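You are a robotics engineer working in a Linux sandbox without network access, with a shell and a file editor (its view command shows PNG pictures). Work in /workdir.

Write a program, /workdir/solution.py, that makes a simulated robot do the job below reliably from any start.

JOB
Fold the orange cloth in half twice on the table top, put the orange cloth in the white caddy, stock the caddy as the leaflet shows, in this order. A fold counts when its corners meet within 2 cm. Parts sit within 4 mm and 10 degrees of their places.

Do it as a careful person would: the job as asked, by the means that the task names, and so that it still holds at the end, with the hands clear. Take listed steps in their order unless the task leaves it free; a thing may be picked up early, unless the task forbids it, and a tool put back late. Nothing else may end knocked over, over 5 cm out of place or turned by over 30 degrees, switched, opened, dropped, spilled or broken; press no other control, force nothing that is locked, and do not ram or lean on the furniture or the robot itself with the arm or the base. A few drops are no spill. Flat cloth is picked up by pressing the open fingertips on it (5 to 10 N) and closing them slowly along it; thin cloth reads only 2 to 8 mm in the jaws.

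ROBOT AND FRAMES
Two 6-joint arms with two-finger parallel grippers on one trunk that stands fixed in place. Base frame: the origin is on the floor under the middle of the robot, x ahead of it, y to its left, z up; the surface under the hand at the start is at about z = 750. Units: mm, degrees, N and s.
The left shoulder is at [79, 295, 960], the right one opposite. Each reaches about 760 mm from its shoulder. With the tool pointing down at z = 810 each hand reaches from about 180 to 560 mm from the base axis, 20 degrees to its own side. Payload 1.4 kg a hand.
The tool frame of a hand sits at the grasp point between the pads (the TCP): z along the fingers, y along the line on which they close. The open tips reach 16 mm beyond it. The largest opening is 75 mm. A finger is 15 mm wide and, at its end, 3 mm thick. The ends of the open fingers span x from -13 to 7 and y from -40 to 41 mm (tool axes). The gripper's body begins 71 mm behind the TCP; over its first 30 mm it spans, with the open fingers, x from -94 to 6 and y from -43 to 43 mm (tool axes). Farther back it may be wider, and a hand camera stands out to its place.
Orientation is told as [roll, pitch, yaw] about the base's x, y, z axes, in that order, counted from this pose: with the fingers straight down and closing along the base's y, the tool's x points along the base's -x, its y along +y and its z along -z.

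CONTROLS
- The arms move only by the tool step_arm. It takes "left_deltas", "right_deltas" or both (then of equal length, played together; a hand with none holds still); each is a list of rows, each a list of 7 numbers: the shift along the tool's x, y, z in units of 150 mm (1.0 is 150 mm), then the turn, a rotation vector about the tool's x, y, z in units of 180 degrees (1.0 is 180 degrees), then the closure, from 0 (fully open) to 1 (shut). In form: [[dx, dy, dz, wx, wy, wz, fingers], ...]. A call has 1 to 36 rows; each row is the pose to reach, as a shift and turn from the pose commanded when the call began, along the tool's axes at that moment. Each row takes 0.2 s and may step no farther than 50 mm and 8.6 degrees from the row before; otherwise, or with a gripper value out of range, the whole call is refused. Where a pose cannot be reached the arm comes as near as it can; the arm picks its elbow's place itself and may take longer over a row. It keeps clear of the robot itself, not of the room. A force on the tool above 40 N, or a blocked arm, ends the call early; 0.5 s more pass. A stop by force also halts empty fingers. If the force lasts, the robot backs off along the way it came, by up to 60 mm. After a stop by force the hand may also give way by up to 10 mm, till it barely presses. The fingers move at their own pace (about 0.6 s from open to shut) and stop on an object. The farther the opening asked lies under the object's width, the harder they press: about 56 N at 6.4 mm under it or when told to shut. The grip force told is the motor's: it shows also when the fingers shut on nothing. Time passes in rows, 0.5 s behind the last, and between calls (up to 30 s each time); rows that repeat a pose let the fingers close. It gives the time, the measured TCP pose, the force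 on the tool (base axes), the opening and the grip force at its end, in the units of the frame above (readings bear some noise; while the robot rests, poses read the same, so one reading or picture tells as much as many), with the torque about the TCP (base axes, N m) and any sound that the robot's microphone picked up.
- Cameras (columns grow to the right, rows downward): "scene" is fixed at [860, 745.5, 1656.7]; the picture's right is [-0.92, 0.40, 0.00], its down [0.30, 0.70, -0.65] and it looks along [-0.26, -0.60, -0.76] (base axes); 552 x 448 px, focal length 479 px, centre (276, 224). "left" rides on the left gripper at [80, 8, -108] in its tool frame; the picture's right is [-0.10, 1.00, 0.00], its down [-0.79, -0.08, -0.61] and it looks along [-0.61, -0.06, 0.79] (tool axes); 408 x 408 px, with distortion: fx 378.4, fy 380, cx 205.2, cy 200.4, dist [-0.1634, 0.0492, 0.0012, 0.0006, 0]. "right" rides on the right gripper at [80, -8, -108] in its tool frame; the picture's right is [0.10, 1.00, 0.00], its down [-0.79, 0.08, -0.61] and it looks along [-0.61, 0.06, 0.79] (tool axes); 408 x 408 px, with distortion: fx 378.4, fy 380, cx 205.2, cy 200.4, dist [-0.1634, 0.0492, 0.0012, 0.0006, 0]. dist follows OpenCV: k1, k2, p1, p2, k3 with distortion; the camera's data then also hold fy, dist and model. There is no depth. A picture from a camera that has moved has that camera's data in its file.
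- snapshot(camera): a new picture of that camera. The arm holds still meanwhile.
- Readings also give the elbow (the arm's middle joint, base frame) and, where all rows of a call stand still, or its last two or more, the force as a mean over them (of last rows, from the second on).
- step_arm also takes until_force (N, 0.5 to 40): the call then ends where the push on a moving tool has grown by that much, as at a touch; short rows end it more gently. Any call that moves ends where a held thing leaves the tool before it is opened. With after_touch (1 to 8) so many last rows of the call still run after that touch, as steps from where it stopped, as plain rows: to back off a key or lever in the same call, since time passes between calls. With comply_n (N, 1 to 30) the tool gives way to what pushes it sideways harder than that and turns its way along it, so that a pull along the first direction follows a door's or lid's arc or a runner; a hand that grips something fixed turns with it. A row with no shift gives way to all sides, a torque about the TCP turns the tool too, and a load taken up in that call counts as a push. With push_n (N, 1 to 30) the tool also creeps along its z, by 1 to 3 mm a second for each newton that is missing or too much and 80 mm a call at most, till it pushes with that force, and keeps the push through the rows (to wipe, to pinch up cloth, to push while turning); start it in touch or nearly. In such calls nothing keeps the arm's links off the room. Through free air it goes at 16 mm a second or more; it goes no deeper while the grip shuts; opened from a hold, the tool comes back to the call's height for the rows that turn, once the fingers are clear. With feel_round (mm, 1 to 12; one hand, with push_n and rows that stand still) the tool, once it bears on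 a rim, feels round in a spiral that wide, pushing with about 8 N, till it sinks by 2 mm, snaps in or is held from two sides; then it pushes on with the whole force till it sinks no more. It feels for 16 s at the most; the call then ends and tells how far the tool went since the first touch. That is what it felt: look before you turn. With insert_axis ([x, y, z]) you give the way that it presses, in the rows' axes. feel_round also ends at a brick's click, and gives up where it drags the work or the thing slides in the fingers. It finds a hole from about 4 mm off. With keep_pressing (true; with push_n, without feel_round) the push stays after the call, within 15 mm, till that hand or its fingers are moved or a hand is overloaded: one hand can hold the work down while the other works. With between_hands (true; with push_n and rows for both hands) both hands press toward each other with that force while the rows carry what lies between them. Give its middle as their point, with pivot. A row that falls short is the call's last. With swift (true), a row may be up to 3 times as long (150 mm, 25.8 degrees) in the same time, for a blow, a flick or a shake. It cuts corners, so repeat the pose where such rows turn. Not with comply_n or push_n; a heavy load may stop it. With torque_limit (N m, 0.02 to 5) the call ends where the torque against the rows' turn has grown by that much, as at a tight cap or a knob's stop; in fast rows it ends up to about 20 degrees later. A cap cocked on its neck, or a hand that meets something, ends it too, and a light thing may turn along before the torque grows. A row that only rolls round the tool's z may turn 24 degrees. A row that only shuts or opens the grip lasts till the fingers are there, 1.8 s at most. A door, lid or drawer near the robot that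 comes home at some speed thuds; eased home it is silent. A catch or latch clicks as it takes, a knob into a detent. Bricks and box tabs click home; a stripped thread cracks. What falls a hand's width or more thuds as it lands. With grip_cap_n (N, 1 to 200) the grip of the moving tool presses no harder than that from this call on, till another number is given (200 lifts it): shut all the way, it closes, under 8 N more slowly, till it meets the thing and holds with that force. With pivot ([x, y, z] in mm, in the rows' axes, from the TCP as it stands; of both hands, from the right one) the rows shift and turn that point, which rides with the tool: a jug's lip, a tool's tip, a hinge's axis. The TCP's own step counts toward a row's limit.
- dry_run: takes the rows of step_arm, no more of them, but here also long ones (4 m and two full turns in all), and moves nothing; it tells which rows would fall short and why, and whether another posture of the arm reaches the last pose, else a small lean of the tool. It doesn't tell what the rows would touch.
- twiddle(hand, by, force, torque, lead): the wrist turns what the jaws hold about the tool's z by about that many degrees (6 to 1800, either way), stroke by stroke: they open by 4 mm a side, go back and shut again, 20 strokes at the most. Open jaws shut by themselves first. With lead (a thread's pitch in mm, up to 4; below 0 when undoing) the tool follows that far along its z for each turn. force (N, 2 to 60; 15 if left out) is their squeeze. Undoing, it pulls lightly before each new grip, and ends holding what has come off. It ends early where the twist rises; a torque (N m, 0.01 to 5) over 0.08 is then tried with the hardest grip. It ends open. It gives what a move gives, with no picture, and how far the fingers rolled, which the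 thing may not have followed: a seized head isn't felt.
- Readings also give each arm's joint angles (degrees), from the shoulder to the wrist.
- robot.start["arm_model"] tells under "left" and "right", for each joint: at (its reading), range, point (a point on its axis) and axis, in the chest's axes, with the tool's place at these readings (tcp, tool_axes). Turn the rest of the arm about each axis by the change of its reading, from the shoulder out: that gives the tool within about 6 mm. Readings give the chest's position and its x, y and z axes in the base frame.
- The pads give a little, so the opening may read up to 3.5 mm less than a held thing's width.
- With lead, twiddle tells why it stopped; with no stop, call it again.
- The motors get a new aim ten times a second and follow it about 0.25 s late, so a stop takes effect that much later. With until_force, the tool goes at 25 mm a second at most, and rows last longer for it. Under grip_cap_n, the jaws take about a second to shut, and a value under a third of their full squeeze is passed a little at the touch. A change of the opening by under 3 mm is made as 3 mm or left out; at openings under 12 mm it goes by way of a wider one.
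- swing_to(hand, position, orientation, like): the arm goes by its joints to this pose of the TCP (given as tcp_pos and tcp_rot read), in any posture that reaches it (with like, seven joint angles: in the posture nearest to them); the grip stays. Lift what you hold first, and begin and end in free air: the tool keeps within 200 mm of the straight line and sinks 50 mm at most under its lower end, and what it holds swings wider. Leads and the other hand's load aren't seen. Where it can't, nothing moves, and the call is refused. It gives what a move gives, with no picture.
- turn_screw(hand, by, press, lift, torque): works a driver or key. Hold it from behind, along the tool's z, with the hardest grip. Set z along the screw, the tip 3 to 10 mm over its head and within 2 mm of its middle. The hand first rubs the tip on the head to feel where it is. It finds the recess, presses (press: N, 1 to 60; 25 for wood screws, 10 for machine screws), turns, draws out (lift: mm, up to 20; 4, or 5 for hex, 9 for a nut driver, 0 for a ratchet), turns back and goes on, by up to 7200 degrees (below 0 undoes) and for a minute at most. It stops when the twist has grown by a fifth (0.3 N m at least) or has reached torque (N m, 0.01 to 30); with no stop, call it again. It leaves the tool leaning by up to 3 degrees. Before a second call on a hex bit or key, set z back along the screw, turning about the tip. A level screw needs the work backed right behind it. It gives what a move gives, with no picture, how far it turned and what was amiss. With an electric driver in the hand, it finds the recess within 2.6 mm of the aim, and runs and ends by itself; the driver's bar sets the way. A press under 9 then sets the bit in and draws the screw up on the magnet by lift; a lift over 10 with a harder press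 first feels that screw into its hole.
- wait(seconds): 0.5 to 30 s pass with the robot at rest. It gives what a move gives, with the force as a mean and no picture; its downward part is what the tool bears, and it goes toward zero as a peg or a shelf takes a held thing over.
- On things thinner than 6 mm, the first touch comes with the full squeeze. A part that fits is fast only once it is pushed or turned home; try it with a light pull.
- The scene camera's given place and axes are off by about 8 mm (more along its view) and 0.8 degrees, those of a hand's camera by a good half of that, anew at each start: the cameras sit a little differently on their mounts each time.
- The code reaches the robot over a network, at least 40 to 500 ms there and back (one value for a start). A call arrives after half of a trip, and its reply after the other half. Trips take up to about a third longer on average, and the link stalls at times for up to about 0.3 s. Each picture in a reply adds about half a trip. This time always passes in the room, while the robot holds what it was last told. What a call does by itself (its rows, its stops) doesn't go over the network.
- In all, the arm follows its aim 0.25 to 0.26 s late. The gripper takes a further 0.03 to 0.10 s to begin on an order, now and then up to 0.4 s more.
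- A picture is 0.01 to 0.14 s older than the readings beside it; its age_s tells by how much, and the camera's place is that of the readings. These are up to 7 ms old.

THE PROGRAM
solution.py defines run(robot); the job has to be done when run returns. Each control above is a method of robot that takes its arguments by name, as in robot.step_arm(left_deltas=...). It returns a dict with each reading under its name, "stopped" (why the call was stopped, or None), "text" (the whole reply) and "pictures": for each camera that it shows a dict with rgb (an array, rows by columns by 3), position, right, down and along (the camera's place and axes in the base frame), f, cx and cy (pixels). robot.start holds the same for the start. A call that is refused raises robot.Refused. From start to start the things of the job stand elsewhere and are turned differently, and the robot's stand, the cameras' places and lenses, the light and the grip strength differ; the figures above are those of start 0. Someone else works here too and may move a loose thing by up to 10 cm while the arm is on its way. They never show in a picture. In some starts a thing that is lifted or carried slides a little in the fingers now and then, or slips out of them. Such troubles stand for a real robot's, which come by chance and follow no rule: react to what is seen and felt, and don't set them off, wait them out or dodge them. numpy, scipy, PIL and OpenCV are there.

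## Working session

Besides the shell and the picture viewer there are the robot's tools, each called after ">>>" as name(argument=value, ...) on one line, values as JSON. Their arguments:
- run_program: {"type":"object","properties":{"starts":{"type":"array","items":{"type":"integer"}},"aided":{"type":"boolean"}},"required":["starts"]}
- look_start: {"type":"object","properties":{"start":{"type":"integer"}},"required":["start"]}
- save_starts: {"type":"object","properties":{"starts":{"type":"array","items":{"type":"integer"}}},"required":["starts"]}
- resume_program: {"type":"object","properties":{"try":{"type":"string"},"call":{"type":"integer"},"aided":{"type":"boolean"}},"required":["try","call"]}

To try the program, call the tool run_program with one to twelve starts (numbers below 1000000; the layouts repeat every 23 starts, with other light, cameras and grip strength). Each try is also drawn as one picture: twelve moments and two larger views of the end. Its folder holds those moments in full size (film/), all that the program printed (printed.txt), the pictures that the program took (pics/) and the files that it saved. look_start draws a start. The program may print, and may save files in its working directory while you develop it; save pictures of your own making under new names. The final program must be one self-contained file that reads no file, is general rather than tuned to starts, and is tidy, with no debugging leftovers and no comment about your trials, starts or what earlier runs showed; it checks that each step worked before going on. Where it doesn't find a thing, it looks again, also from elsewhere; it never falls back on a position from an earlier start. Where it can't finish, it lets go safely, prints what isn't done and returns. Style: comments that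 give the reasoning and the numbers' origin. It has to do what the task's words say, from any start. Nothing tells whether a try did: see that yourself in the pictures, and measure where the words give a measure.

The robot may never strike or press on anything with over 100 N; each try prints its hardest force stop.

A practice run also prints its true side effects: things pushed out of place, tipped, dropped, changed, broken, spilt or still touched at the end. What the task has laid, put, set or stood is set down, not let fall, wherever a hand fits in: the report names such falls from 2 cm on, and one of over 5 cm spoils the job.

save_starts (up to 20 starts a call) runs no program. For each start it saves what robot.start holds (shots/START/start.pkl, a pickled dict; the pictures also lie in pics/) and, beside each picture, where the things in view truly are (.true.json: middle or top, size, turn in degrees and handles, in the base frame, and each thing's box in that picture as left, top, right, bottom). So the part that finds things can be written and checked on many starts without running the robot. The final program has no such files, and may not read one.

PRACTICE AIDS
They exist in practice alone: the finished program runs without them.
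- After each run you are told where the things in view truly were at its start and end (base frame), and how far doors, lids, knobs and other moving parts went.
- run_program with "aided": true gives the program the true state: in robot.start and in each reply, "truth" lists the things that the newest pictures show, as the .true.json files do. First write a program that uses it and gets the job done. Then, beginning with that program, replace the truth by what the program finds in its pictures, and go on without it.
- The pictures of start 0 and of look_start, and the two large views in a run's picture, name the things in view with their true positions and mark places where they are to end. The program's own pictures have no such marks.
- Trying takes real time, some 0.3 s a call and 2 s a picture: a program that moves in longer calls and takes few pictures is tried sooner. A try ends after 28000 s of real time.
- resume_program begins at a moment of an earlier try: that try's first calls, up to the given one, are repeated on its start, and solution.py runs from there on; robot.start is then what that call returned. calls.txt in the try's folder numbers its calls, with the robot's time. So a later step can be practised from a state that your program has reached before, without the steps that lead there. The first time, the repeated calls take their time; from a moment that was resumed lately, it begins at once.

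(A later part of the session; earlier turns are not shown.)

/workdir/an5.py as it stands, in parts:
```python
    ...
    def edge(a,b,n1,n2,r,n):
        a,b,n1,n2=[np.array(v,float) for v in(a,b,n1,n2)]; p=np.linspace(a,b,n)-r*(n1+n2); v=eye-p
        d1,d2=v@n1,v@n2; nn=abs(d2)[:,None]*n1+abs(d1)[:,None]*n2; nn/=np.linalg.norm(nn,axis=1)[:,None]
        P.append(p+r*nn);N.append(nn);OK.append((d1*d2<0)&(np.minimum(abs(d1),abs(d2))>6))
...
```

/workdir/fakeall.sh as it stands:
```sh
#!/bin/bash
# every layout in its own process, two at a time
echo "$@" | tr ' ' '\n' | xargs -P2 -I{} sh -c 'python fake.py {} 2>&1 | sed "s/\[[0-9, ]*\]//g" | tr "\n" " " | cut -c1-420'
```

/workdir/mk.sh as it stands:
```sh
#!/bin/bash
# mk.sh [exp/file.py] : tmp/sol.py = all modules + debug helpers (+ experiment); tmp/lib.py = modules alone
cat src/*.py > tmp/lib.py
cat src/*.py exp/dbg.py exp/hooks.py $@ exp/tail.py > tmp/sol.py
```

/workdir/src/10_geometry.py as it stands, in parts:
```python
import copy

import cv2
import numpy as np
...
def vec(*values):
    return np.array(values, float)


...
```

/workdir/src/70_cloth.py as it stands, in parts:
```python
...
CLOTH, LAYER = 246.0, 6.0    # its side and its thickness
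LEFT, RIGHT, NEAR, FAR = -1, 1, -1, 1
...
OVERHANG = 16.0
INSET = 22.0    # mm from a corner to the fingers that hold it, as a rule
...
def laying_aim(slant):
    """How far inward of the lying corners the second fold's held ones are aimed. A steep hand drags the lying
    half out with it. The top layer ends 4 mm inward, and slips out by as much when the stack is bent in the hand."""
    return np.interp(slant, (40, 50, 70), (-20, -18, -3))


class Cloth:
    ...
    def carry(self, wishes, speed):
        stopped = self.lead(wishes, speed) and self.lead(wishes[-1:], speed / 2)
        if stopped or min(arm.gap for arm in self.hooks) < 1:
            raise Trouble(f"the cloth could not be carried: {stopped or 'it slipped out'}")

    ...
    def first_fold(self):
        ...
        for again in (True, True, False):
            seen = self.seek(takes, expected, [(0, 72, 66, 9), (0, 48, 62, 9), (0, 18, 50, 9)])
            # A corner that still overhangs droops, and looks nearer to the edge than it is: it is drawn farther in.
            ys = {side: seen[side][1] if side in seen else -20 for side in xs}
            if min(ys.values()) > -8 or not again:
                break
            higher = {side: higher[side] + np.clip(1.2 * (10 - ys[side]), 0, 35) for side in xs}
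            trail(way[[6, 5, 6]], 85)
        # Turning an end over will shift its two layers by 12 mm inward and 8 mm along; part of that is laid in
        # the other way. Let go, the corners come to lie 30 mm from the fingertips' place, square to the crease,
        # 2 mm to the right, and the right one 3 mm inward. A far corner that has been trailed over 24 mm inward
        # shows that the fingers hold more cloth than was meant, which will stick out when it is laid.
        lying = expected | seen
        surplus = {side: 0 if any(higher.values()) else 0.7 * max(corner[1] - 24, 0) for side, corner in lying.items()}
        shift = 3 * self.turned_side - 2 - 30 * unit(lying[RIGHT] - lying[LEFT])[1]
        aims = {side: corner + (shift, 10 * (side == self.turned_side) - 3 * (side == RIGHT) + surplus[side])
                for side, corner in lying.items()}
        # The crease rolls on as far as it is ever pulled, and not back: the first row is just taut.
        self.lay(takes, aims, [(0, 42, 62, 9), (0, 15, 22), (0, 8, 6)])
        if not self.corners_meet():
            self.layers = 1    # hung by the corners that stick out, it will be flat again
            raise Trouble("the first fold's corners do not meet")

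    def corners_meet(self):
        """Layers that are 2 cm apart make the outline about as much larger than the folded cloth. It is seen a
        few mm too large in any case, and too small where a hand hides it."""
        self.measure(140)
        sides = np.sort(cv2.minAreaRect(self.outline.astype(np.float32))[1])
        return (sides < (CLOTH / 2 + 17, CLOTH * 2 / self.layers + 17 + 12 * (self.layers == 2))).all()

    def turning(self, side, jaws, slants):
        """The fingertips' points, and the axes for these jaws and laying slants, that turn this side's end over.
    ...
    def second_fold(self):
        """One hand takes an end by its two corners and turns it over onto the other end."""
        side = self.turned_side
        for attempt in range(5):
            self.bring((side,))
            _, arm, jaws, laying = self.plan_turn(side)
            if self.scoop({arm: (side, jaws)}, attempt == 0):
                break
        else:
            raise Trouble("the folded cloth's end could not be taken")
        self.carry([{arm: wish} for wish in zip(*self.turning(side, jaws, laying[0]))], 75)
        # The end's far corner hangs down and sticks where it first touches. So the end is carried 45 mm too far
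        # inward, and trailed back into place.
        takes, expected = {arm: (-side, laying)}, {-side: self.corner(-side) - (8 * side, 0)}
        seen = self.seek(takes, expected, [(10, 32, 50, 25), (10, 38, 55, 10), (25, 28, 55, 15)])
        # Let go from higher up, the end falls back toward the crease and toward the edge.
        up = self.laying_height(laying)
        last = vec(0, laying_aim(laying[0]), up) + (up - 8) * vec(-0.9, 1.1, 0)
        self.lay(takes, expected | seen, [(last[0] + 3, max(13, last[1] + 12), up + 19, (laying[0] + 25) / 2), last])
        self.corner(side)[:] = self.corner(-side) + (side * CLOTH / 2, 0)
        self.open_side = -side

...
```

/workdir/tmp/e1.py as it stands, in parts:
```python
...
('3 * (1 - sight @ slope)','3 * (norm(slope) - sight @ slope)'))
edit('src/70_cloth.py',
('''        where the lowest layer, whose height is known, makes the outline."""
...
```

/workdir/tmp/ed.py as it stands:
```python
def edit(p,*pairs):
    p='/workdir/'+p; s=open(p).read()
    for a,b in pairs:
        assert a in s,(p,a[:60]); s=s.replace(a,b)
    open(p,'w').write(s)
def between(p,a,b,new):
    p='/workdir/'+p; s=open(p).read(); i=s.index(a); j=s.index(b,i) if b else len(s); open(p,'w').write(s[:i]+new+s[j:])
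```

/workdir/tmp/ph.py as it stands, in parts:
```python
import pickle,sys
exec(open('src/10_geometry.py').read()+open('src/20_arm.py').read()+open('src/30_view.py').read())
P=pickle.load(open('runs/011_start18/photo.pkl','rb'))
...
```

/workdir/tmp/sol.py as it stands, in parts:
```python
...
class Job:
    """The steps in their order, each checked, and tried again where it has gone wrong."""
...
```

```bash
cd /workdir; cat > tmp/e90.py <<'EOF'
from ed import edit
import os
os.chdir('/workdir')
edit('src/10_geometry.py', ("import copy\n", "import copy\nfrom contextlib import suppress\n"))
edit('src/70_cloth.py',
("    return np.interp(slant, (40, 50, 70), (-20, -18, -3))", "    return np.interp(slant, (45, 70), (-16, -5.5))"),
("""        # Turning an end over will shift its two layers by 12 mm inward and 8 mm along; part of that is laid in
        # the other way. Let go, the corners come to lie 30 mm from the fingertips' place, square to the crease,
        # 2 mm to the right, and the right one 3 mm inward. A far corner that has been trailed over 24 mm inward
        # shows that the fingers hold more cloth than was meant, which will stick out when it is laid.
""", """        # Turning an end over will shift its two layers by 12 mm inward and 8 mm along; part of that is laid in
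        # the other way. Let go, the corners come to lie 30 mm from the fingertips' place, square to the crease,
        # 2 mm to the right and 3 mm inward, the right one 6 mm. A far corner that has been trailed over 24 mm
        # inward shows that the fingers hold more cloth than was meant, which will stick out when it is laid.
"""),
("10 * (side == self.turned_side) - 3 * (side == RIGHT) + surplus[side])", "10 * (side == self.turned_side) - 3 - 3 * (side == RIGHT) + surplus[side])"),
("""        self.carry([{arm: wish} for wish in zip(*self.turning(side, jaws, laying[0]))], 75)
""", """        self.hooks[arm][1] = -OVERHANG    # two layers shift in the closing jaws by more than their measure varies
        self.carry([{arm: wish} for wish in zip(*self.turning(side, jaws, laying[0]))], 75)
"""),
("""        # Let go from higher up, the end falls back toward the crease and toward the edge.
""", """        # Let go from higher up, the end falls back toward the crease and toward the edge. Held farther from its
        # corner, it is bent less, and lands farther in.
"""),
("(up - 8) * vec(-0.9, 1.1, 0)", "(up - 8) * vec(-0.45, 1.25, 0) - 0.3 * (self.inset - INSET) * Y"),
("""        if not self.corners_meet():
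            self.layers = 1""", """        if not self.corners_meet(29):    # the second fold shifts the layers, and can make up for a near miss
            self.layers = 1"""),
("""    def corners_meet(self):""", """    def corners_meet(self, excess=20):"""),
("""        return (sides < (CLOTH / 2 + 17, CLOTH * 2 / self.layers + 17 + 12 * (self.layers == 2))).all()""",
 """        return (sides < (CLOTH / 2 + excess, CLOTH * 2 / self.layers + excess + 12 * (self.layers == 2))).all()"""),
)
EOF
cd tmp; python e90.py; cd ..; cat exp/j1.py | head -80; grep -n "corners_meet" exp/*.py | head
```

```text
_print=print
def print(*a,**k):
    if a and str(a[0]).startswith(('Trouble','Given')):
        log('TROUBLE',traceback.format_exc()); _print('['+str(a[0])[:70]+']',end=' ')
    else: _print(*a,**k)
def after(cls,name,f):
    g=getattr(cls,name)
    def h(s,*a,**k):
        r=g(s,*a,**k); f(s,r,*a); return r
    setattr(cls,name,h)
def say(*a): _print(*a,round(NOW['t']),end='| '); log('@@',*a)
def GG(n): return gaps(n) if NOW['robot'].start.get('truth') else ''
after(Kit,'begin',lambda s,r:(log('## parts',*[P(p) for p in s.parts]),say('found')))
after(Job,'clear_cloth',lambda s,r:say('clear'))
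after(Cloth,'corners_meet',lambda s,r:say(f'F{s.layers//2}',int(r),GG(2 if s.layers==2 else 6)))
after(Cloth,'is_in',lambda s,r:(log('STATE in',TS()),say('in',int(r),GG(6))))
after(Stocking,'bring',lambda s,r:say('drawn'))
after(Stocking,'stock',lambda s,r,p:say(p.name[:3]))
after(Stocking,'put_back',lambda s,r:say('back',(s.spot()-s.home).round(),GG(6)))
exp/fakes.py:56:Cloth.corners_meet=lambda s:(s.measure(),True)[1]
exp/j1.py:15:after(Cloth,'corners_meet',lambda s,r:say(f'F{s.layers//2}',int(r),GG(2 if s.layers==2 else 6)))
```

```bash
cd /workdir; sed -i 's/Cloth.corners_meet=lambda s:/Cloth.corners_meet=lambda s,*a:/' exp/fakes.py; ./mk.sh exp/j1.py; time ./fakeall.sh 0 13 21 5 2>&1 | tail -20; cat exp/dbg.py exp/tail.py | head -150
```

```text
found 14| clear 42| s 2.7 2.7 s 5.4 s 10.8 in 0  280| drawn 303| spr 331| ref 358| wat 386| fun 413| bru 442| back [ 0. -0.  0.]  466| The job is done. 13 time 471 cpu 15.4 
found 13| clear 38| s 2.7 2.7 s 5.4 s 10.8 in 0  255| drawn 278| spr 307| ref 354| wat 408| fun 443| bru 491| back [-0.  0. -0.]  514| The job is done. 0 time 517 cpu 16.4 
found 14| clear 41| s 2.7 2.7 s 5.4 s 10.8 in 0  279| drawn 333| spr 361| ref 389| wat 437| fun 462| bru 490| back [ 0.  0. -0.]  514| The job is done. 21 time 516 cpu 16.1 
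found 12| clear 66| s 2.7 2.7 s 5.4 s 10.8 in 0  297| drawn 320| spr 348| ref 376| wat 403| fun 431| bru 458| back [-0.  0.  0.]  481| The job is done. 5 time 488 cpu 17.3 


# ---- development only
import pickle, os, time, traceback
np.set_printoptions(suppress=True,precision=1,linewidth=220)
LOG=[]; NOW={}; _F=open('log.txt','w')
START=int(os.getcwd().split('start')[-1]) if 'start' in os.getcwd() else int(os.environ.get('K',0))
def log(*a): print(f"{NOW.get('t',0):6.1f} c{NOW.get('n',0)}",*a,file=_F,flush=True)
def extra(r): return ' '.join(l for l in r['text'].split('\n') if not l.startswith(('left_','right_','chest','time_s','stopped','truth','left joints','right joints')))[:200]
class Spy:
    def __init__(s,r): s.r=r; s.start=r.start; s.Refused=r.Refused; NOW['robot']=s; NOW['truth']=r.start.get('truth')
    def __getattr__(s,n):
        def f(**k):
            if NOW.get('t',0)>NOW.get('cap',780): raise SystemError('time cap')
            o=getattr(s.r,n)(**k); NOW['t']=o.get('time_s',NOW.get('t',0)); NOW['n']=NOW.get('n',0)+1; NOW['reply']=o
            if n=='snapshot': NOW['truth']=o.get('truth')
            return o
        return f
def loc(p): 
    r=NOW['S'].room
    return p if r.frame is None else r.local(p)
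_drive=drive
def drive(paths,free=True,**o):
    s=_drive(paths,free,**o)
    for a,p in paths.items():
        log('  go',a.side[0],len(p),loc(fingertips(a)),'e',a.pose[0]-p[-1][0],turn_of(a.pose[1]@p[-1][1].T),'F',a.force,'gap',a.gap,s or '',extra(NOW['reply']) if s else '')
    return s
_grip=grip
def grip(o,**k):
    s=_grip(o,**k); log('  grip',[(a.side[0],round(r[-1],1),a.gap) for a,r in o.items()],k or '',s or ''); return s
_init=Survey.__init__
def init(s,*a): NOW['S']=s; _init(s,*a)
Survey.__init__=init
_picture=Survey.picture
def picture(s,arm):
    v=_picture(s,arm); LOG.append(dict(view=v,truth=NOW['truth'],t=NOW.get('t'),x=s.x.copy(),mounts=dict(s.mounts),frame=s.room.frame,tool=arm.pose,tag=traceback.extract_stack()[-3].name)); v.n=len(LOG)-1
    log('PIC',len(LOG)-1,arm.side,LOG[-1]['tag']); return v
Survey.picture=picture
def scene():
    v=View(NOW['robot'].snapshot(camera='scene')['pictures']['scene']); v.side='scene'
    LOG.append(dict(view=v,truth=NOW['truth'],t=NOW.get('t'),frame=NOW['S'].room.frame,tag='scene')); return len(LOG)-1
def traced(cls,name,show=lambda r:r):
    f=getattr(cls,name)
    def g(*a,**k):
        t=time.process_time(); r=f(*a,**k); log(name,show(r),f'{time.process_time()-t:.2f}s'); return r
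    setattr(cls,name,g)
traced(Survey,'see_caddy'); traced(Survey,'see_edge'); traced(Room,'route',lambda r:(len(r[0]),round(r[1],1))); traced(Survey,'vantage',lambda r:r is not None)
def find(truth,name,key='centre'):
    return next((t for t in truth or () if t['name']==name and key in t),None)
def save():
    out=[dict(e,view={k:x for k,x in vars(e['view']).items() if k not in('tone','clear')}) for e in LOG]
    S=NOW.get('S')
    pickle.dump(dict(pics=out,start=NOW['robot'].start.get('truth'),x=S and S.x,cov=S and S.cov,mounts=S and S.mounts,frame=S and S.room.frame),open('log.pkl','wb'))


_run=run
def run(robot):
    try: _run(Spy(robot))
    except Exception as e:
        log(traceback.format_exc()); print('CRASH',repr(e)[:200])
    finally: save()
real	0m35.765s
user	1m3.888s
sys	0m4.138s
```

```bash
cd /workdir; cat exp/hooks.py | head -70; cat > exp/light.py <<'EOF'

# light logging: no pictures are kept
class _Null(list):
    def append(s,e): list.append(s,None if e is None else dict(tag=e['tag']))
LOG=_Null()
def save(): pass
NOW['cap']=900
EOF
./mk.sh exp/j1.py exp/light.py; ./fakeall.sh 3 2>&1 | tail -5; cp tmp/sol.py solution.py
```

```text
TN=dict(zip(OUTLINES,('sealed blue spray','small refill bottle','small water bottle','orange funnel','neck brush')))
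def P(part): return None if part.pose is None else (loc(part.pose[0]),part.pose[1][:,2].round(2))
def hook(cls,name,show):
    f=getattr(cls,name)
    def g(s,*a,**k):
        t=time.process_time(); r=f(s,*a,**k); log('##',name,*show(s,r,*a),f'{time.process_time()-t:.1f}s'); return r
    setattr(cls,name,g)
def tl(l): return round(np.degrees(np.arctan2(-l[1][2,0],-l[1][2,2])))
hook(Kit,'check',lambda s,r,p,v,pose,*a:(p.name,round(r[1],2),loc(r[0][0]),r[0][0]-pose[0],p.level))
hook(Kit,'plan',lambda s,r,p,*a:(p.name,r and (r[0].side,tl(r[1]),r[1][0].round(),loc(r[2][0]))))
hook(Kit,'in_hand',lambda s,r,v,*a:(r,s.hold[0],round(heading(s.hold[1][::-2,2]),1),loc(s.held[0])))
hook(Stocking,'sight_seat',lambda s,r,p,*a:(None if r is None else (r-s.seat(p),loc(r)),))
hook(Stocking,'sits',lambda s,r,p,v,*a:(p.name,r))
hook(Stocking,'wall_grip',lambda s,r,*a:(r[0].side,r[1][0],tl(r[1])))
hook(Stocking,'locate',lambda s,r,*a:(s.spot(),))
def true_frame():
    if 'F' not in NOW:
        c=next((c for c in (find(t,'white caddy','top') for t in [NOW['robot'].start.get('truth')]+[e['truth'] for e in LOG]) if c),None)
        if c is None: return NOW['S'].room.frame
        f=flat_pose(vec(*c['top'][:2],c['yaw'])); NOW['F']=carried(f,-170*Y),f[1]
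    return NOW['F']
def TC(truth=None):
    c=find(truth or NOW['truth'],'orange cloth')
    if c is None: return None
    F=true_frame(); C=(vec(*c['own_corners'])-F[0])@F[1]
    if 'idx' not in NOW: NOW['idx']=[int((C[:,:2]@d).argmax()) for d in((-1,-1),(1,-1),(1,1),(-1,1))]
    return C[NOW['idx']]
def TS():
    if not NOW['robot'].start.get('truth'): return ''
    C=TC(); return '' if C is None else 'T '+' '.join(','.join(str(round(x)) for x in c) for c in C)
def state(tag,arm=None):
    if not NOW['robot'].start.get('truth'): return
    if arm: NOW['S'].picture(arm)
    else: scene()
    log('STATE',tag,len(LOG)-1,TS())
def gaps(n):
    C=TC(); return None if C is None else [round(norm((C[i]-C[j])[:2])) for i,j in((0,3),(1,2),(0,1),(2,3),(0,2),(1,3))[:n]]
hook(Cloth,'measure',lambda s,r,*a:(s.corners.ravel(),TS()))
hook(Cloth,'rim_below',lambda s,r,*a:(len(r[0]),TS()))
hook(Cloth,'has_moved',lambda s,r,*a:(r,))
hook(Cloth,'plan_turn',lambda s,r,*a:(s.inset,round(r[0],1),a[0],r[1].side,r[2],r[3]))
hook(Cloth,'seek',lambda s,r,*a:(r,))
hook(Cloth,'lay',lambda s,r,*a:(a[1],))
hook(Cloth,'choose',lambda s,r,*a:(round(r[0],1),))
hook(Cloth,'drag',lambda s,r,*a:(a[0].ravel(),a[1].ravel()))
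_cc=cloth_corner
def cloth_corner(*a):
    r=_cc(*a); log('corner',a[1:],r); return r
_scoop=Cloth.scoop
def scoop(s,takes,wary):
    r=_scoop(s,takes,wary); log('## scoop',r,[(a.side[0],t[0],t[1],a.gap,s.tip(a),s.hooks.get(a)) for a,t in takes.items()]); print('s',*[a.gap for a in takes],end=' ')
    state('scooped',next(iter(takes)))
    return r
Cloth.scoop=scoop
_lg=Cloth.let_go
def let_go(s,jaws,*r):
    state('laid '+str([(s.tip(a),s.hooks[a],s.jaws(a.pose[1],jaws[a])) for a in jaws]).replace('array',''),next(iter(jaws)))
    _lg(s,jaws,*r); state('free',next(iter(jaws)))
Cloth.let_go=let_go
_con=Room.contrive
def contrive(s,w,*a):
    r=_con(s,w,*a); d={a.side[0]:(loc(w[a][0]).round(),turn_of(w[a][1].T@r[a][1]).round(),round(float(s.strain(a,r[a],4,('left','right'))),1)) for a in w}
    d={k:v for k,v in d.items() if abs(v[1]).max()>4 or v[2]>1}
    if d: log('  contrive',str(d).replace('array',''))
    return r
Room.contrive=contrive
def attempt(K,part,f):
    for k in range(4):
        try: return f(part)
        except Cramped as e: log('CRAMPED',e); print('[cramped]',end=' '); K.make_room(part)
found 12| clear 12| s 2.7 2.7 CRASH KeyError('truth') 3 time 54 cpu 5.9 
```

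```bash
cd /workdir; sed -i "s/dict(tag=e\['tag'\])/dict(tag=e['tag'],truth=e['truth'])/" exp/light.py; ./mk.sh exp/j1.py exp/light.py; ./fakeall.sh 3 2>&1 | tail -5; cp tmp/sol.py solution.py
```

```text
found 12| clear 12| s 2.7 2.7 s 5.4 s 10.8 in 0  227| drawn 251| spr 301| ref 329| wat 378| fun 432| bru 460| back [ 0. -0.  0.]  488| The job is done. 3 time 491 cpu 16.1 
```

```bash
cd /workdir; cat > exp/clothonly.py <<'EOF'

Job.stock=lambda s:None
NOW['cap']=560
EOF
./mk.sh exp/j1.py exp/light.py exp/clothonly.py; ./fakeall.sh 4 2>&1 | tail -5; cp tmp/sol.py solution.py
```

```text
found 13| clear 67| s 2.7 2.7 s 5.4 s 10.8 in 0  280| Not done: spray in its hole, refill bottle in its hole, water bottle in its hole, funnel in its hole, brush in its hole 4 time 287 cpu 20.5 
```

>>> run_program(starts=[2670,2671,2672,2674,2675,2677,2678,2681,2684,2686,2688,2689], aided=true)

```text
start 2670: the program ran to its end; ended at 140 s after 63 calls; force stops 0; side effects: none; picture: runs/068_start2670/film.png
truly, at the start (base frame, mm): orange cloth middle [500.0, 116.0, 754.0], its own corners [[505.0, 290.0, 754.0], [326.0, 118.0, 753.0], [507.0, -48.0, 753.0], [660.0, 104.0, 753.0]], 97% lying open; white caddy top [723.0, 281.0, 754.0], turned -135.0 degrees; sealed blue spray middle [324.0, -83.0, 814.0], turned -50.0 degrees; small refill bottle middle [266.0, -46.0, 800.0], turned -121.0 degrees; small water bottle middle [306.0, -7.0, 800.0], turned -50.0 degrees; orange funnel middle [310.0, 51.0, 781.0], turned 35.0 degrees; neck brush middle [368.0, -138.0, 812.0], turned -50.0 degrees; kit board middle [354.0, -64.0, 769.0], turned -140.0 degrees; wiping cloth middle [429.0, -272.0, 760.0], its own corners [[439.0, -219.0, 753.0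], [548.0, -248.0, 753.0], [481.0, -316.0, 760.0], [297.0, -264.0, 767.0]], 65% lying open; sponge middle [580.0, -99.0, 766.0]; label middle [635.0, -262.0, 751.0], turned -45.0 degrees; label middle [659.0, -238.0, 751.0], turned -45.0 degrees; small funnel middle [665.0, -7.0, 784.0], turned -45.0 degrees; label backing card middle [665.0, -268.0, 750.0], turned -45.0 degrees; black spray button middle [740.0, -101.0, 863.0], slid to -0.0 (shut 0.0, open 6.0)
truly, at the end (base frame, mm): orange cloth middle [465.0, 161.0, 756.0], its own corners [[516.0, 283.0, 760.0], [337.0, 127.0, 761.0], [335.0, 117.0, 757.0], [511.0, 285.0, 753.0]], 53% lying open; white caddy top [723.0, 281.0, 754.0], turned -135.0 degrees; sealed blue spray middle [324.0, -83.0, 814.0], turned -50.0 degrees; small refill bottle middle [266.0, -46.0, 800.0], turned -121.0 degrees; small water bottle middle [306.0, -7.0, 800.0], turned -50.0 degrees; orange funnel middle [310.0, 51.0, 781.0], turned 35.0 degrees; neck brush middle [368.0, -138.0, 812.0], turned -50.0 degrees; bottle carton lid middle [569.0, -457.0, 878.0], turned to -0.0 degrees (shut 0.0, open 150.0); wiping cloth middle [429.0, -272.0, 760.0], its own corners [[439.0, -219.0, 753.0], [548.0, -248.0, 753.0], [481.0, -316.0, 760.0], [297.0, -264.0, 767.0]], 65% lying open; bottle carton middle [576.0, -449.0, 814.0], turned -45.0 degrees
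truly, parts that move: black spray button slides from 0 (shut) to 6 (open) mm: -0 at the start, -0 to -0 on the way, -0 at the end; white spray button slides from 0 (shut) to 6 (open) mm: -0 at the start, -0 to -0 on the way, -0 at the end; bottle carton lid turns from 0 (shut) to 150 (open) degrees: -0 at the start, -0 to -0 on the way, -0 at the end
found 42| clear 42| s 2.3 2.5 CRASH TypeError('<lambda>() takes 2 positional arguments but 3 were given')

start 2671: the program ran to its end; ended at 174 s after 77 calls; force stops 0; side effects: none; picture: runs/068_start2671/film.png
truly, at the start (base frame, mm): orange cloth middle [499.0, -54.0, 754.0], its own corners [[489.0, 120.0, 754.0], [325.0, -67.0, 753.0], [520.0, -217.0, 753.0], [659.0, -52.0, 753.0]], 98% lying open; white caddy top [723.0, 139.0, 754.0], turned -135.0 degrees; sealed blue spray middle [354.0, -176.0, 814.0], turned -60.0 degrees; small refill bottle middle [260.0, -170.0, 800.0], turned -151.0 degrees; small water bottle middle [335.0, -119.0, 800.0], turned 18.0 degrees; orange funnel middle [386.0, -241.0, 787.0], turned -60.0 degrees; neck brush middle [329.0, -274.0, 812.0], turned -60.0 degrees; kit board middle [330.0, -199.0, 769.0], turned -150.0 degrees; wiping cloth middle [429.0, -414.0, 760.0], its own corners [[439.0, -360.0, 753.0], [548.0, -390.0, 753.0], [480.0, -458.0, 760.0], [297.0, -405.0, 767.0]], 65% lying open; sponge middle [580.0, -240.0, 766.0]; small funnel middle [665.0, -148.0, 784.0], turned -45.0 degrees; label middle [635.0, -404.0, 751.0], turned -45.0 degrees; label middle [659.0, -380.0, 751.0], turned -45.0 degrees; black spray button middle [740.0, -243.0, 863.0], slid to -0.0 (shut 0.0, open 6.0); sprayer middle [740.0, -243.0, 806.0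], turned -5.0 degrees; label backing card middle [665.0, -410.0, 750.0], turned -45.0 degrees
truly, at the end (base frame, mm): orange cloth middle [460.0, 9.0, 756.0], its own corners [[503.0, 135.0, 759.0], [339.0, -41.0, 764.0], [335.0, -35.0, 759.0], [502.0, 136.0, 753.0]], 52% lying open; white caddy top [723.0, 139.0, 754.0], turned -135.0 degrees; sealed blue spray middle [354.0, -176.0, 814.0], turned -60.0 degrees; small refill bottle middle [260.0, -170.0, 800.0], turned -151.0 degrees; small water bottle middle [335.0, -119.0, 800.0], turned 18.0 degrees; orange funnel middle [386.0, -241.0, 787.0], turned -60.0 degrees; neck brush middle [329.0, -274.0, 812.0], turned -60.0 degrees; wiping cloth middle [429.0, -414.0, 760.0], its own corners [[439.0, -360.0, 753.0], [548.0, -390.0, 753.0], [480.0, -458.0, 760.0], [297.0, -405.0, 767.0]], 65% lying open; kit board middle [330.0, -199.0, 769.0], turned -150.0 degrees; bottle carton lid middle [569.0, -598.0, 878.0], turned to -0.0 degrees (shut 0.0, open 150.0); bottle carton middle [576.0, -590.0, 814.0], turned -45.0 degrees
truly, parts that move: black spray button slides from 0 (shut) to 6 (open) mm: -0 at the start, -0 to -0 on the way, -0 at the end; bottle carton lid turns from 0 (shut) to 150 (open) degrees: -0 at the start, -0 to -0 on the way, -0 at the end
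found 47| clear 47| s 2.2 2.5 CRASH TypeError('<lambda>() takes 2 positional arguments but 3 were given')

start 2672: the program ran to its end; ended at 177 s after 79 calls; force stops 0; side effects: none; picture: runs/068_start2672/film.png
truly, at the start (base frame, mm): orange cloth middle [479.0, -26.0, 754.0], its own corners [[483.0, 149.0, 754.0], [305.0, -25.0, 753.0], [487.0, -190.0, 753.0], [639.0, -37.0, 753.0]], 97% lying open; white caddy top [688.0, 175.0, 754.0], turned -135.0 degrees; sealed blue spray middle [271.0, -231.0, 814.0], turned -171.0 degrees; small refill bottle middle [380.0, -70.0, 771.0], turned 67.0 degrees; small water bottle middle [293.0, -160.0, 800.0], turned -35.0 degrees; orange funnel middle [374.0, -209.0, 787.0], turned -44.0 degrees; neck brush middle [328.0, -257.0, 812.0], turned -44.0 degrees; kit board middle [308.0, -184.0, 769.0], turned -134.0 degrees; wiping cloth middle [394.0, -378.0, 760.0], its own corners [[404.0, -325.0, 753.0], [512.0, -355.0, 753.0], [445.0, -422.0, 760.0], [262.0, -370.0, 767.0]], 65% lying open; sponge middle [544.0, -205.0, 766.0]; small funnel middle [629.0, -113.0, 784.0], turned -45.0 degrees; black spray button middle [705.0, -207.0, 863.0], slid to -0.0 (shut 0.0, open 6.0); label middle [599.0, -369.0, 751.0], turned -45.0 degrees; label middle [623.0, -345.0, 751.0], turned -45.0 degrees; sprayer middle [705.0, -207.0, 806.0], turned -5.0 degrees; label backing card middle [629.0, -375.0, 750.0], turned -45.0 degrees
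truly, at the end (base frame, mm): orange cloth middle [437.0, 52.0, 756.0], its own corners [[481.0, 176.0, 759.0], [313.0, 5.0, 761.0], [307.0, 16.0, 758.0], [488.0, 178.0, 753.0]], 52% lying open; white caddy top [688.0, 175.0, 754.0], turned -135.0 degrees; sealed blue spray middle [223.0, -281.0, 766.0], turned 136.0 degrees; small refill bottle middle [229.0, -225.0, 794.0], turned -84.0 degrees; small water bottle middle [293.0, -160.0, 800.0], turned -35.0 degrees; orange funnel middle [374.0, -209.0, 787.0], turned -44.0 degrees; neck brush middle [328.0, -257.0, 812.0], turned -44.0 degrees; wiping cloth middle [394.0, -378.0, 760.0], its own corners [[404.0, -325.0, 753.0], [512.0, -355.0, 753.0], [445.0, -422.0, 760.0], [262.0, -370.0, 767.0]], 65% lying open; bottle carton lid middle [533.0, -563.0, 878.0], turned to -0.0 degrees (shut 0.0, open 150.0); kit board middle [308.0, -184.0, 769.0], turned -134.0 degrees; bottle carton middle [541.0, -555.0, 814.0], turned -45.0 degrees
truly, parts that move: black spray button slides from 0 (shut) to 6 (open) mm: -0 at the start, -0 to -0 on the way, -0 at the end; bottle carton lid turns from 0 (shut) to 150 (open) degrees: -0 at the start, -0 to -0 on the way, -0 at the end; white spray button slides from 0 (shut) to 6 (open) mm: -0 at the start, -0 to -0 on the way, -0 at the end
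found 49| clear 84| s 2.5 3.4 CRASH TypeError('<lambda>() takes 2 positional arguments but 3 were given')

start 2674: the program ran to its end; ended at 164 s after 76 calls; force stops 0; side effects: none; picture: runs/068_start2674/film.png
truly, at the start (base frame, mm): orange cloth middle [478.0, -71.0, 754.0], its own corners [[350.0, 47.0, 754.0], [361.0, -201.0, 753.0], [605.0, -175.0, 753.0], [592.0, 41.0, 753.0]], 98% lying open; white caddy top [513.0, 210.0, 754.0], turned -90.0 degrees; sealed blue spray middle [421.0, -174.0, 770.0], turned -22.0 degrees; small refill bottle middle [478.0, -268.0, 800.0], turned 135.0 degrees; small water bottle middle [395.0, -330.0, 800.0], turned -136.0 degrees; orange funnel middle [543.0, -312.0, 787.0], turned -12.0 degrees; neck brush middle [529.0, -376.0, 812.0], turned -12.0 degrees; white caddy middle [541.0, 210.0, 768.0], turned -90.0 degrees; kit board middle [474.0, -325.0, 769.0], turned -102.0 degrees
truly, at the end (base frame, mm): orange cloth middle [407.0, -44.0, 756.0], its own corners [[361.0, 78.0, 759.0], [343.0, -161.0, 764.0], [333.0, -160.0, 758.0], [358.0, 81.0, 753.0]], 52% lying open; white caddy top [513.0, 210.0, 754.0], turned -90.0 degrees; sealed blue spray middle [406.0, -418.0, 808.0], turned -137.0 degrees; small refill bottle middle [478.0, -268.0, 800.0], turned 135.0 degrees; small water bottle middle [395.0, -330.0, 800.0], turned -136.0 degrees; orange funnel middle [543.0, -312.0, 787.0], turned -12.0 degrees; neck brush middle [529.0, -376.0, 812.0], turned -12.0 degrees; kit board middle [474.0, -325.0, 769.0], turned -102.0 degrees
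truly, parts that move: black spray button slides from 0 (shut) to 6 (open) mm: -0 at the start, -0 to -0 on the way, -0 at the end
found 44| clear 77| s 2.4 2.2 CRASH TypeError('<lambda>() takes 2 positional arguments but 3 were given')

start 2675: the program ran to its end; ended at 272 s after 115 calls; force stops 0; side effects: none; picture: runs/068_start2675/film.png
truly, at the start (base frame, mm): orange cloth middle [549.0, 127.0, 754.0], its own corners [[557.0, 301.0, 754.0], [375.0, 132.0, 753.0], [553.0, -37.0, 753.0], [708.0, 112.0, 753.0]], 98% lying open; table top top [920.0, 72.0, 750.0], turned -45.0 degrees; white caddy top [759.0, 316.0, 754.0], turned -135.0 degrees; sealed blue spray middle [251.0, -78.0, 766.0], turned 121.0 degrees; small refill bottle middle [365.0, -24.0, 800.0], turned 66.0 degrees; small water bottle middle [318.0, 21.0, 800.0], turned 43.0 degrees; orange funnel middle [461.0, -35.0, 787.0], turned 46.0 degrees; neck brush middle [389.0, -107.0, 812.0], turned -59.0 degrees; bottle carton lid middle [604.0, -421.0, 878.0], turned to -0.0 degrees (shut 0.0, open 150.0); wiping cloth middle [465.0, -237.0, 760.0], its own corners [[475.0, -183.0, 753.0], [583.0, -213.0, 753.0], [516.0, -281.0, 760.0], [332.0, -229.0, 767.0]], 65% lying open; kit board middle [388.0, -32.0, 769.0], turned -149.0 degrees; bottle carton middle [612.0, -413.0, 814.0], turned -45.0 degrees
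truly, at the end (base frame, mm): orange cloth middle [502.0, 197.0, 756.0], its own corners [[552.0, 321.0, 759.0], [377.0, 156.0, 762.0], [370.0, 161.0, 757.0], [554.0, 322.0, 753.0]], 52% lying open; table top top [920.0, 72.0, 750.0], turned -45.0 degrees; white caddy top [759.0, 316.0, 754.0], turned -135.0 degrees; sealed blue spray middle [251.0, -78.0, 766.0], turned 121.0 degrees; small refill bottle middle [365.0, -24.0, 800.0], turned 66.0 degrees; small water bottle middle [314.0, -182.0, 794.0], turned 45.0 degrees; orange funnel middle [461.0, -35.0, 787.0], turned 46.0 degrees; neck brush middle [389.0, -107.0, 812.0], turned -59.0 degrees; bottle carton lid middle [604.0, -421.0, 878.0], turned to -0.0 degrees (shut 0.0, open 150.0); wiping cloth middle [465.0, -237.0, 760.0], its own corners [[475.0, -183.0, 753.0], [583.0, -213.0, 753.0], [516.0, -281.0, 760.0], [332.0, -229.0, 767.0]], 65% lying open; kit board middle [388.0, -32.0, 769.0], turned -149.0 degrees; bottle carton middle [612.0, -413.0, 814.0], turned -45.0 degrees
truly, parts that move: bottle carton lid turns from 0 (shut) to 150 (open) degrees: -0 at the start, -0 to -0 on the way, -0 at the end; black spray button slides from 0 (shut) to 6 (open) mm: -0 at the start, -0 to -0 on the way, -0 at the end; white spray button slides from 0 (shut) to 6 (open) mm: -0 at the start, -0 to -0 on the way, -0 at the end
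found 51| clear 84| s 2.3 2.7 CRASH TypeError('<lambda>() takes 2 positional arguments but 3 were given')

start 2677: the program ran to its end; ended at 158 s after 66 calls; force stops 0; side effects: none; picture: runs/068_start2677/film.png
truly, at the start (base frame, mm): orange cloth middle [517.0, 28.0, 754.0], its own corners [[529.0, 202.0, 754.0], [343.0, 37.0, 753.0], [517.0, -136.0, 753.0], [676.0, 10.0, 753.0]], 98% lying open; table top top [885.0, -34.0, 750.0], turned -45.0 degrees; white caddy top [723.0, 210.0, 754.0], turned -135.0 degrees; sealed blue spray middle [203.0, -200.0, 765.0], turned -42.0 degrees; small refill bottle middle [307.0, -188.0, 800.0], turned -32.0 degrees; small water bottle middle [320.0, -59.0, 800.0], turned -45.0 degrees; orange funnel middle [456.0, -165.0, 781.0], turned 49.0 degrees; neck brush middle [353.0, -209.0, 812.0], turned -45.0 degrees; kit board middle [334.0, -136.0, 769.0], turned -135.0 degrees; wiping cloth middle [429.0, -343.0, 760.0], its own corners [[439.0, -290.0, 753.0], [548.0, -319.0, 753.0], [480.0, -387.0, 760.0], [297.0, -335.0, 767.0]], 65% lying open; sponge middle [580.0, -170.0, 766.0]; label middle [635.0, -333.0, 751.0], turned -45.0 degrees; small funnel middle [665.0, -78.0, 784.0], turned -45.0 degrees; label middle [659.0, -309.0, 751.0], turned -45.0 degrees; bottle carton lid middle [569.0, -527.0, 878.0], turned to -0.0 degrees (shut 0.0, open 150.0); black spray button middle [740.0, -172.0, 863.0], slid to -0.0 (shut 0.0, open 6.0)
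truly, at the end (base frame, mm): orange cloth middle [466.0, 87.0, 756.0], its own corners [[516.0, 206.0, 762.0], [338.0, 47.0, 764.0], [337.0, 50.0, 759.0], [520.0, 212.0, 753.0]], 52% lying open; white caddy top [723.0, 210.0, 754.0], turned -135.0 degrees; small refill bottle middle [307.0, -188.0, 800.0], turned -32.0 degrees; small water bottle middle [320.0, -59.0, 800.0], turned -45.0 degrees; orange funnel middle [456.0, -165.0, 781.0], turned 49.0 degrees; neck brush middle [353.0, -209.0, 812.0], turned -45.0 degrees; wiping cloth middle [429.0, -343.0, 760.0], its own corners [[439.0, -290.0, 753.0], [548.0, -319.0, 753.0], [480.0, -387.0, 760.0], [297.0, -335.0, 767.0]], 65% lying open; bottle carton lid middle [569.0, -527.0, 878.0], turned to -0.0 degrees (shut 0.0, open 150.0); bottle carton middle [576.0, -520.0, 814.0], turned -45.0 degrees; kit board middle [334.0, -136.0, 769.0], turned -135.0 degrees
truly, parts that move: bottle carton lid turns from 0 (shut) to 150 (open) degrees: -0 at the start, -0 to -0 on the way, -0 at the end; black spray button slides from 0 (shut) to 6 (open) mm: -0 at the start, -0 to -0 on the way, -0 at the end; white spray button slides from 0 (shut) to 6 (open) mm: -0 at the start, -0 to -0 on the way, -0 at the end
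found 47| clear 47| s 2.2 2.5 CRASH TypeError('<lambda>() takes 2 positional arguments but 3 were given')

start 2678: the program ran to its end; ended at 161 s after 77 calls; force stops 0; side effects: none; picture: runs/068_start2678/film.png
truly, at the start (base frame, mm): orange cloth middle [516.0, 102.0, 754.0], its own corners [[508.0, 276.0, 754.0], [342.0, 92.0, 753.0], [534.0, -61.0, 753.0], [676.0, 101.0, 753.0]], 97% lying open; white caddy top [723.0, 281.0, 754.0], turned -135.0 degrees; sealed blue spray middle [275.0, -187.0, 765.0], turned -35.0 degrees; small refill bottle middle [409.0, 40.0, 771.0], turned -29.0 degrees; small water bottle middle [253.0, -29.0, 800.0], turned 119.0 degrees; orange funnel middle [413.0, -80.0, 787.0], turned -35.0 degrees; neck brush middle [375.0, -135.0, 812.0], turned -35.0 degrees; kit board middle [343.0, -66.0, 769.0], turned -125.0 degrees; wiping cloth middle [429.0, -272.0, 760.0], its own corners [[439.0, -219.0, 753.0], [548.0, -248.0, 753.0], [481.0, -316.0, 760.0], [297.0, -264.0, 767.0]], 65% lying open; sponge middle [580.0, -99.0, 766.0]; label middle [635.0, -262.0, 751.0], turned -45.0 degrees; bottle carton lid middle [569.0, -457.0, 878.0], turned to -0.0 degrees (shut 0.0, open 150.0); label middle [659.0, -238.0, 751.0], turned -45.0 degrees; small funnel middle [665.0, -7.0, 784.0], turned -45.0 degrees
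truly, at the end (base frame, mm): orange cloth middle [462.0, 159.0, 756.0], its own corners [[508.0, 282.0, 759.0], [335.0, 114.0, 761.0], [333.0, 123.0, 758.0], [513.0, 285.0, 753.0]], 51% lying open; white caddy top [723.0, 281.0, 754.0], turned -135.0 degrees; sealed blue spray middle [275.0, -187.0, 765.0], turned -35.0 degrees; small refill bottle middle [341.0, -38.0, 800.0], turned 154.0 degrees; small water bottle middle [253.0, -29.0, 800.0], turned 119.0 degrees; orange funnel middle [413.0, -80.0, 787.0], turned -35.0 degrees; neck brush middle [375.0, -135.0, 812.0], turned -35.0 degrees; bottle carton lid middle [569.0, -457.0, 878.0], turned to -0.0 degrees (shut 0.0, open 150.0); wiping cloth middle [429.0, -272.0, 760.0], its own corners [[439.0, -219.0, 753.0], [548.0, -248.0, 753.0], [481.0, -316.0, 760.0], [297.0, -264.0, 767.0]], 65% lying open; bottle carton middle [576.0, -449.0, 814.0], turned -45.0 degrees
truly, parts that move: bottle carton lid turns from 0 (shut) to 150 (open) degrees: -0 at the start, -0 to -0 on the way, -0 at the end; black spray button slides from 0 (shut) to 6 (open) mm: -0 at the start, -0 to -0 on the way, -0 at the end
found 42| clear 71| s 2.5 2.5 CRASH TypeError('<lambda>() takes 2 positional arguments but 3 were given')

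start 2681: the program ran to its end; ended at 265 s after 128 calls; force stops 0; side effects: none; picture: runs/068_start2681/film.png
truly, at the start (base frame, mm): orange cloth middle [431.0, 324.0, 754.0], its own corners [[313.0, 452.0, 754.0], [304.0, 204.0, 753.0], [550.0, 210.0, 753.0], [554.0, 426.0, 753.0]], 97% lying open; white caddy top [463.0, 610.0, 754.0], turned -90.0 degrees; sealed blue spray middle [443.0, 43.0, 814.0], turned -4.0 degrees; small refill bottle middle [372.0, 26.0, 800.0], turned 86.0 degrees; small water bottle middle [452.0, 207.0, 771.0], turned 172.0 degrees; orange funnel middle [518.0, 102.0, 787.0], turned -4.0 degrees; neck brush middle [512.0, 36.0, 812.0], turned -4.0 degrees
truly, at the end (base frame, mm): orange cloth middle [370.0, 334.0, 756.0], its own corners [[302.0, 450.0, 760.0], [328.0, 210.0, 767.0], [326.0, 209.0, 758.0], [302.0, 450.0, 753.0]], 51% lying open; small water bottle middle [407.0, 102.0, 800.0], turned 87.0 degrees; orange funnel middle [518.0, 102.0, 787.0], turned -4.0 degrees; kit board middle [451.0, 79.0, 769.0], turned -94.0 degrees
truly, parts that move: black spray button slides from 0 (shut) to 6 (open) mm: -0 at the start, -0 to -0 on the way, -0 at the end; white spray button slides from 0 (shut) to 6 (open) mm: -0 at the start, -0 to -0 on the way, -0 at the end
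found 49| clear 104| s 2.6 2.9 CRASH TypeError('<lambda>() takes 2 positional arguments but 3 were given')

start 2684: the program ran to its end; ended at 258 s after 111 calls; force stops 0; side effects: none; picture: runs/068_start2684/film.png
truly, at the start (base frame, mm): orange cloth middle [487.0, -78.0, 754.0], its own corners [[488.0, 96.0, 754.0], [312.0, -79.0, 753.0], [496.0, -243.0, 753.0], [647.0, -88.0, 753.0]], 99% lying open; table top top [850.0, -140.0, 750.0], turned -45.0 degrees; white caddy top [688.0, 104.0, 754.0], turned -135.0 degrees; sealed blue spray middle [280.0, -300.0, 814.0], turned 26.0 degrees; small refill bottle middle [399.0, -157.0, 771.0], turned -50.0 degrees; small water bottle middle [271.0, -150.0, 800.0], turned 146.0 degrees; orange funnel middle [370.0, -274.0, 787.0], turned -48.0 degrees; neck brush middle [322.0, -318.0, 812.0], turned -48.0 degrees; kit board middle [306.0, -244.0, 769.0], turned -138.0 degrees; wiping cloth middle [394.0, -449.0, 760.0], its own corners [[404.0, -396.0, 753.0], [512.0, -425.0, 753.0], [445.0, -493.0, 760.0], [262.0, -441.0, 767.0]], 65% lying open; sponge middle [544.0, -276.0, 766.0]; small funnel middle [629.0, -184.0, 784.0], turned -45.0 degrees; black spray button middle [705.0, -278.0, 863.0], slid to -0.0 (shut 0.0, open 6.0); label middle [599.0, -439.0, 751.0], turned -45.0 degrees; sprayer middle [705.0, -278.0, 806.0], turned -5.0 degrees; label middle [623.0, -415.0, 751.0], turned -45.0 degrees
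truly, at the end (base frame, mm): orange cloth middle [440.0, -15.0, 757.0], its own corners [[508.0, 101.0, 761.0], [313.0, -49.0, 762.0], [306.0, -45.0, 758.0], [495.0, 109.0, 753.0]], 53% lying open; white caddy top [688.0, 104.0, 754.0], turned -135.0 degrees; sealed blue spray middle [280.0, -300.0, 814.0], turned 26.0 degrees; small refill bottle middle [289.0, -226.0, 800.0], turned 155.0 degrees; small water bottle middle [247.0, -391.0, 794.0], turned 179.0 degrees; orange funnel middle [370.0, -274.0, 787.0], turned -48.0 degrees; neck brush middle [322.0, -318.0, 812.0], turned -48.0 degrees; kit board middle [306.0, -244.0, 769.0], turned -138.0 degrees; sponge middle [544.0, -276.0, 766.0]; small funnel middle [629.0, -184.0, 784.0], turned -45.0 degrees; black spray button middle [705.0, -278.0, 863.0], slid to -0.0 (shut 0.0, open 6.0); sprayer middle [705.0, -278.0, 806.0], turned -5.0 degrees; wiping cloth middle [394.0, -449.0, 760.0], its own corners [[404.0, -396.0, 753.0], [512.0, -425.0, 753.0], [445.0, -493.0, 760.0], [262.0, -441.0, 767.0]], 65% lying open; spray bottle middle [705.0, -278.0, 798.0], turned -5.0 degrees
truly, parts that move: black spray button slides from 0 (shut) to 6 (open) mm: -0 at the start, -0 to -0 on the way, -0 at the end; bottle carton lid turns from 0 (shut) to 150 (open) degrees: -0 at the start, -0 to -0 on the way, -0 at the end; white spray button slides from 0 (shut) to 6 (open) mm: -0 at the start, -0 to -0 on the way, -0 at the end
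found 57| clear 156| s 2.3 2.9 CRASH TypeError('<lambda>() takes 2 positional arguments but 3 were given')

start 2686: the program ran to its end; ended at 316 s after 135 calls; force stops 0; side effects: none; picture: runs/068_start2686/film.png
truly, at the start (base frame, mm): orange cloth middle [474.0, 5.0, 754.0], its own corners [[466.0, 179.0, 754.0], [300.0, -5.0, 753.0], [492.0, -158.0, 753.0], [634.0, 4.0, 753.0]], 98% lying open; table top top [850.0, -69.0, 750.0], turned -45.0 degrees; white caddy top [688.0, 175.0, 754.0], turned -135.0 degrees; sealed blue spray middle [272.0, -198.0, 814.0], turned -25.0 degrees; small refill bottle middle [282.0, -72.0, 800.0], turned 171.0 degrees; small water bottle middle [244.0, -123.0, 800.0], turned 50.0 degrees; orange funnel middle [424.0, -204.0, 781.0], turned -110.0 degrees; neck brush middle [292.0, -240.0, 812.0], turned -53.0 degrees; kit board middle [283.0, -165.0, 769.0], turned -143.0 degrees; sponge middle [545.0, -205.0, 766.0]; wiping cloth middle [394.0, -378.0, 760.0], its own corners [[404.0, -325.0, 753.0], [512.0, -354.0, 753.0], [445.0, -422.0, 760.0], [262.0, -370.0, 767.0]], 65% lying open; small funnel middle [629.0, -113.0, 784.0], turned -45.0 degrees; black spray button middle [705.0, -207.0, 863.0], slid to -0.0 (shut 0.0, open 6.0); sprayer middle [705.0, -207.0, 806.0], turned -5.0 degrees
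truly, at the end (base frame, mm): orange cloth middle [421.0, 57.0, 756.0], its own corners [[466.0, 181.0, 759.0], [297.0, 12.0, 763.0], [295.0, 15.0, 758.0], [468.0, 185.0, 753.0]], 51% lying open; white caddy top [688.0, 175.0, 754.0], turned -135.0 degrees; sealed blue spray middle [272.0, -198.0, 814.0], turned -25.0 degrees; small refill bottle middle [249.0, -323.0, 794.0], turned -142.0 degrees; small water bottle middle [223.0, -275.0, 794.0], turned 10.0 degrees; orange funnel middle [424.0, -204.0, 781.0], turned -110.0 degrees; neck brush middle [292.0, -240.0, 812.0], turned -53.0 degrees; wiping cloth middle [394.0, -378.0, 760.0], its own corners [[404.0, -325.0, 753.0], [512.0, -354.0, 753.0], [445.0, -422.0, 760.0], [262.0, -370.0, 767.0]], 65% lying open; bottle carton lid middle [533.0, -563.0, 878.0], turned to -0.0 degrees (shut 0.0, open 150.0); kit board middle [283.0, -165.0, 769.0], turned -143.0 degrees; bottle carton middle [541.0, -555.0, 814.0], turned -45.0 degrees
truly, parts that move: black spray button slides from 0 (shut) to 6 (open) mm: -0 at the start, -0 to -0 on the way, -0 at the end; bottle carton lid turns from 0 (shut) to 150 (open) degrees: -0 at the start, -0 to -0 on the way, -0 at the end; white spray button slides from 0 (shut) to 6 (open) mm: -0 at the start, -0 to -0 on the way, -0 at the end
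found 55| clear 132| s 2.6 3.1 CRASH TypeError('<lambda>() takes 2 positional arguments but 3 were given')

start 2688: the program ran to its end; ended at 201 s after 102 calls; force stops 0; side effects: none; picture: runs/068_start2688/film.png
truly, at the start (base frame, mm): orange cloth middle [432.0, 321.0, 754.0], its own corners [[313.0, 448.0, 754.0], [306.0, 200.0, 753.0], [552.0, 209.0, 753.0], [554.0, 424.0, 753.0]], 98% lying open; white caddy top [463.0, 610.0, 754.0], turned -90.0 degrees; sealed blue spray middle [426.0, 20.0, 814.0], turned -103.0 degrees; small refill bottle middle [407.0, 204.0, 771.0], turned -168.0 degrees; small water bottle middle [345.0, 113.0, 800.0], turned 118.0 degrees; orange funnel middle [495.0, 113.0, 787.0], turned 9.0 degrees; neck brush middle [505.0, 48.0, 812.0], turned 9.0 degrees; white caddy middle [491.0, 610.0, 768.0], turned -90.0 degrees; small funnel middle [625.0, 365.0, 784.0], turned 0.0 degrees
truly, at the end (base frame, mm): orange cloth middle [371.0, 334.0, 756.0], its own corners [[300.0, 448.0, 759.0], [335.0, 205.0, 761.0], [320.0, 210.0, 758.0], [306.0, 453.0, 753.0]], 53% lying open; white caddy top [463.0, 610.0, 754.0], turned -90.0 degrees; small water bottle middle [397.0, 92.0, 800.0], turned 117.0 degrees; orange funnel middle [495.0, 113.0, 787.0], turned 9.0 degrees; neck brush middle [505.0, 48.0, 812.0], turned 9.0 degrees; kit board middle [435.0, 75.0, 769.0], turned -81.0 degrees
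truly, parts that move: black spray button slides from 0 (shut) to 6 (open) mm: -0 at the start, -0 to -0 on the way, -0 at the end; white spray button slides from 0 (shut) to 6 (open) mm: -0 at the start, -0 to -0 on the way, -0 at the end
found 50| clear 103| s 2.5 3.2 CRASH TypeError('<lambda>() takes 2 positional arguments but 3 were given')

start 2689: the program ran to its end; ended at 198 s after 94 calls; force stops 0; side effects: none; picture: runs/068_start2689/film.png
truly, at the start (base frame, mm): orange cloth middle [438.0, 331.0, 754.0], its own corners [[331.0, 468.0, 754.0], [302.0, 222.0, 753.0], [547.0, 208.0, 753.0], [569.0, 423.0, 753.0]], 98% lying open; table top top [750.0, 552.0, 750.0], turned 0.0 degrees; white caddy top [463.0, 610.0, 754.0], turned -90.0 degrees; sealed blue spray middle [409.0, 36.0, 814.0], turned -172.0 degrees; small refill bottle middle [349.0, -34.0, 768.0], turned -6.0 degrees; small water bottle middle [334.0, 119.0, 800.0], turned 136.0 degrees; orange funnel middle [409.0, 130.0, 787.0], turned -18.0 degrees; neck brush middle [480.0, 51.0, 812.0], turned -1.0 degrees; white caddy middle [491.0, 610.0, 768.0], turned -90.0 degrees; small funnel middle [625.0, 365.0, 784.0], turned 0.0 degrees; kit board middle [415.0, 90.0, 769.0], turned -91.0 degrees; sponge middle [630.0, 240.0, 766.0]
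truly, at the end (base frame, mm): orange cloth middle [365.0, 334.0, 756.0], its own corners [[292.0, 445.0, 759.0], [328.0, 209.0, 763.0], [318.0, 209.0, 759.0], [296.0, 450.0, 753.0]], 52% lying open; table top top [750.0, 552.0, 750.0], turned 0.0 degrees; white caddy top [463.0, 610.0, 754.0], turned -90.0 degrees; sealed blue spray middle [409.0, 36.0, 814.0], turned -172.0 degrees; small refill bottle middle [349.0, -34.0, 768.0], turned -6.0 degrees; small water bottle middle [519.0, -51.0, 794.0], turned 138.0 degrees; orange funnel middle [409.0, 130.0, 787.0], turned -18.0 degrees; neck brush middle [480.0, 51.0, 812.0], turned -1.0 degrees; kit board middle [415.0, 90.0, 769.0], turned -91.0 degrees
truly, parts that move: black spray button slides from 0 (shut) to 6 (open) mm: -0 at the start, -0 to -0 on the way, -0 at the end; white spray button slides from 0 (shut) to 6 (open) mm: -0 at the start, -0 to -0 on the way, -0 at the end; bottle carton lid turns from 0 (shut) to 150 (open) degrees: -0 at the start, -0 to -0 on the way, -0 at the end
found 49| clear 94| s 2.5 3.1 CRASH TypeError('<lambda>() takes 2 positional arguments but 3 were given')
```

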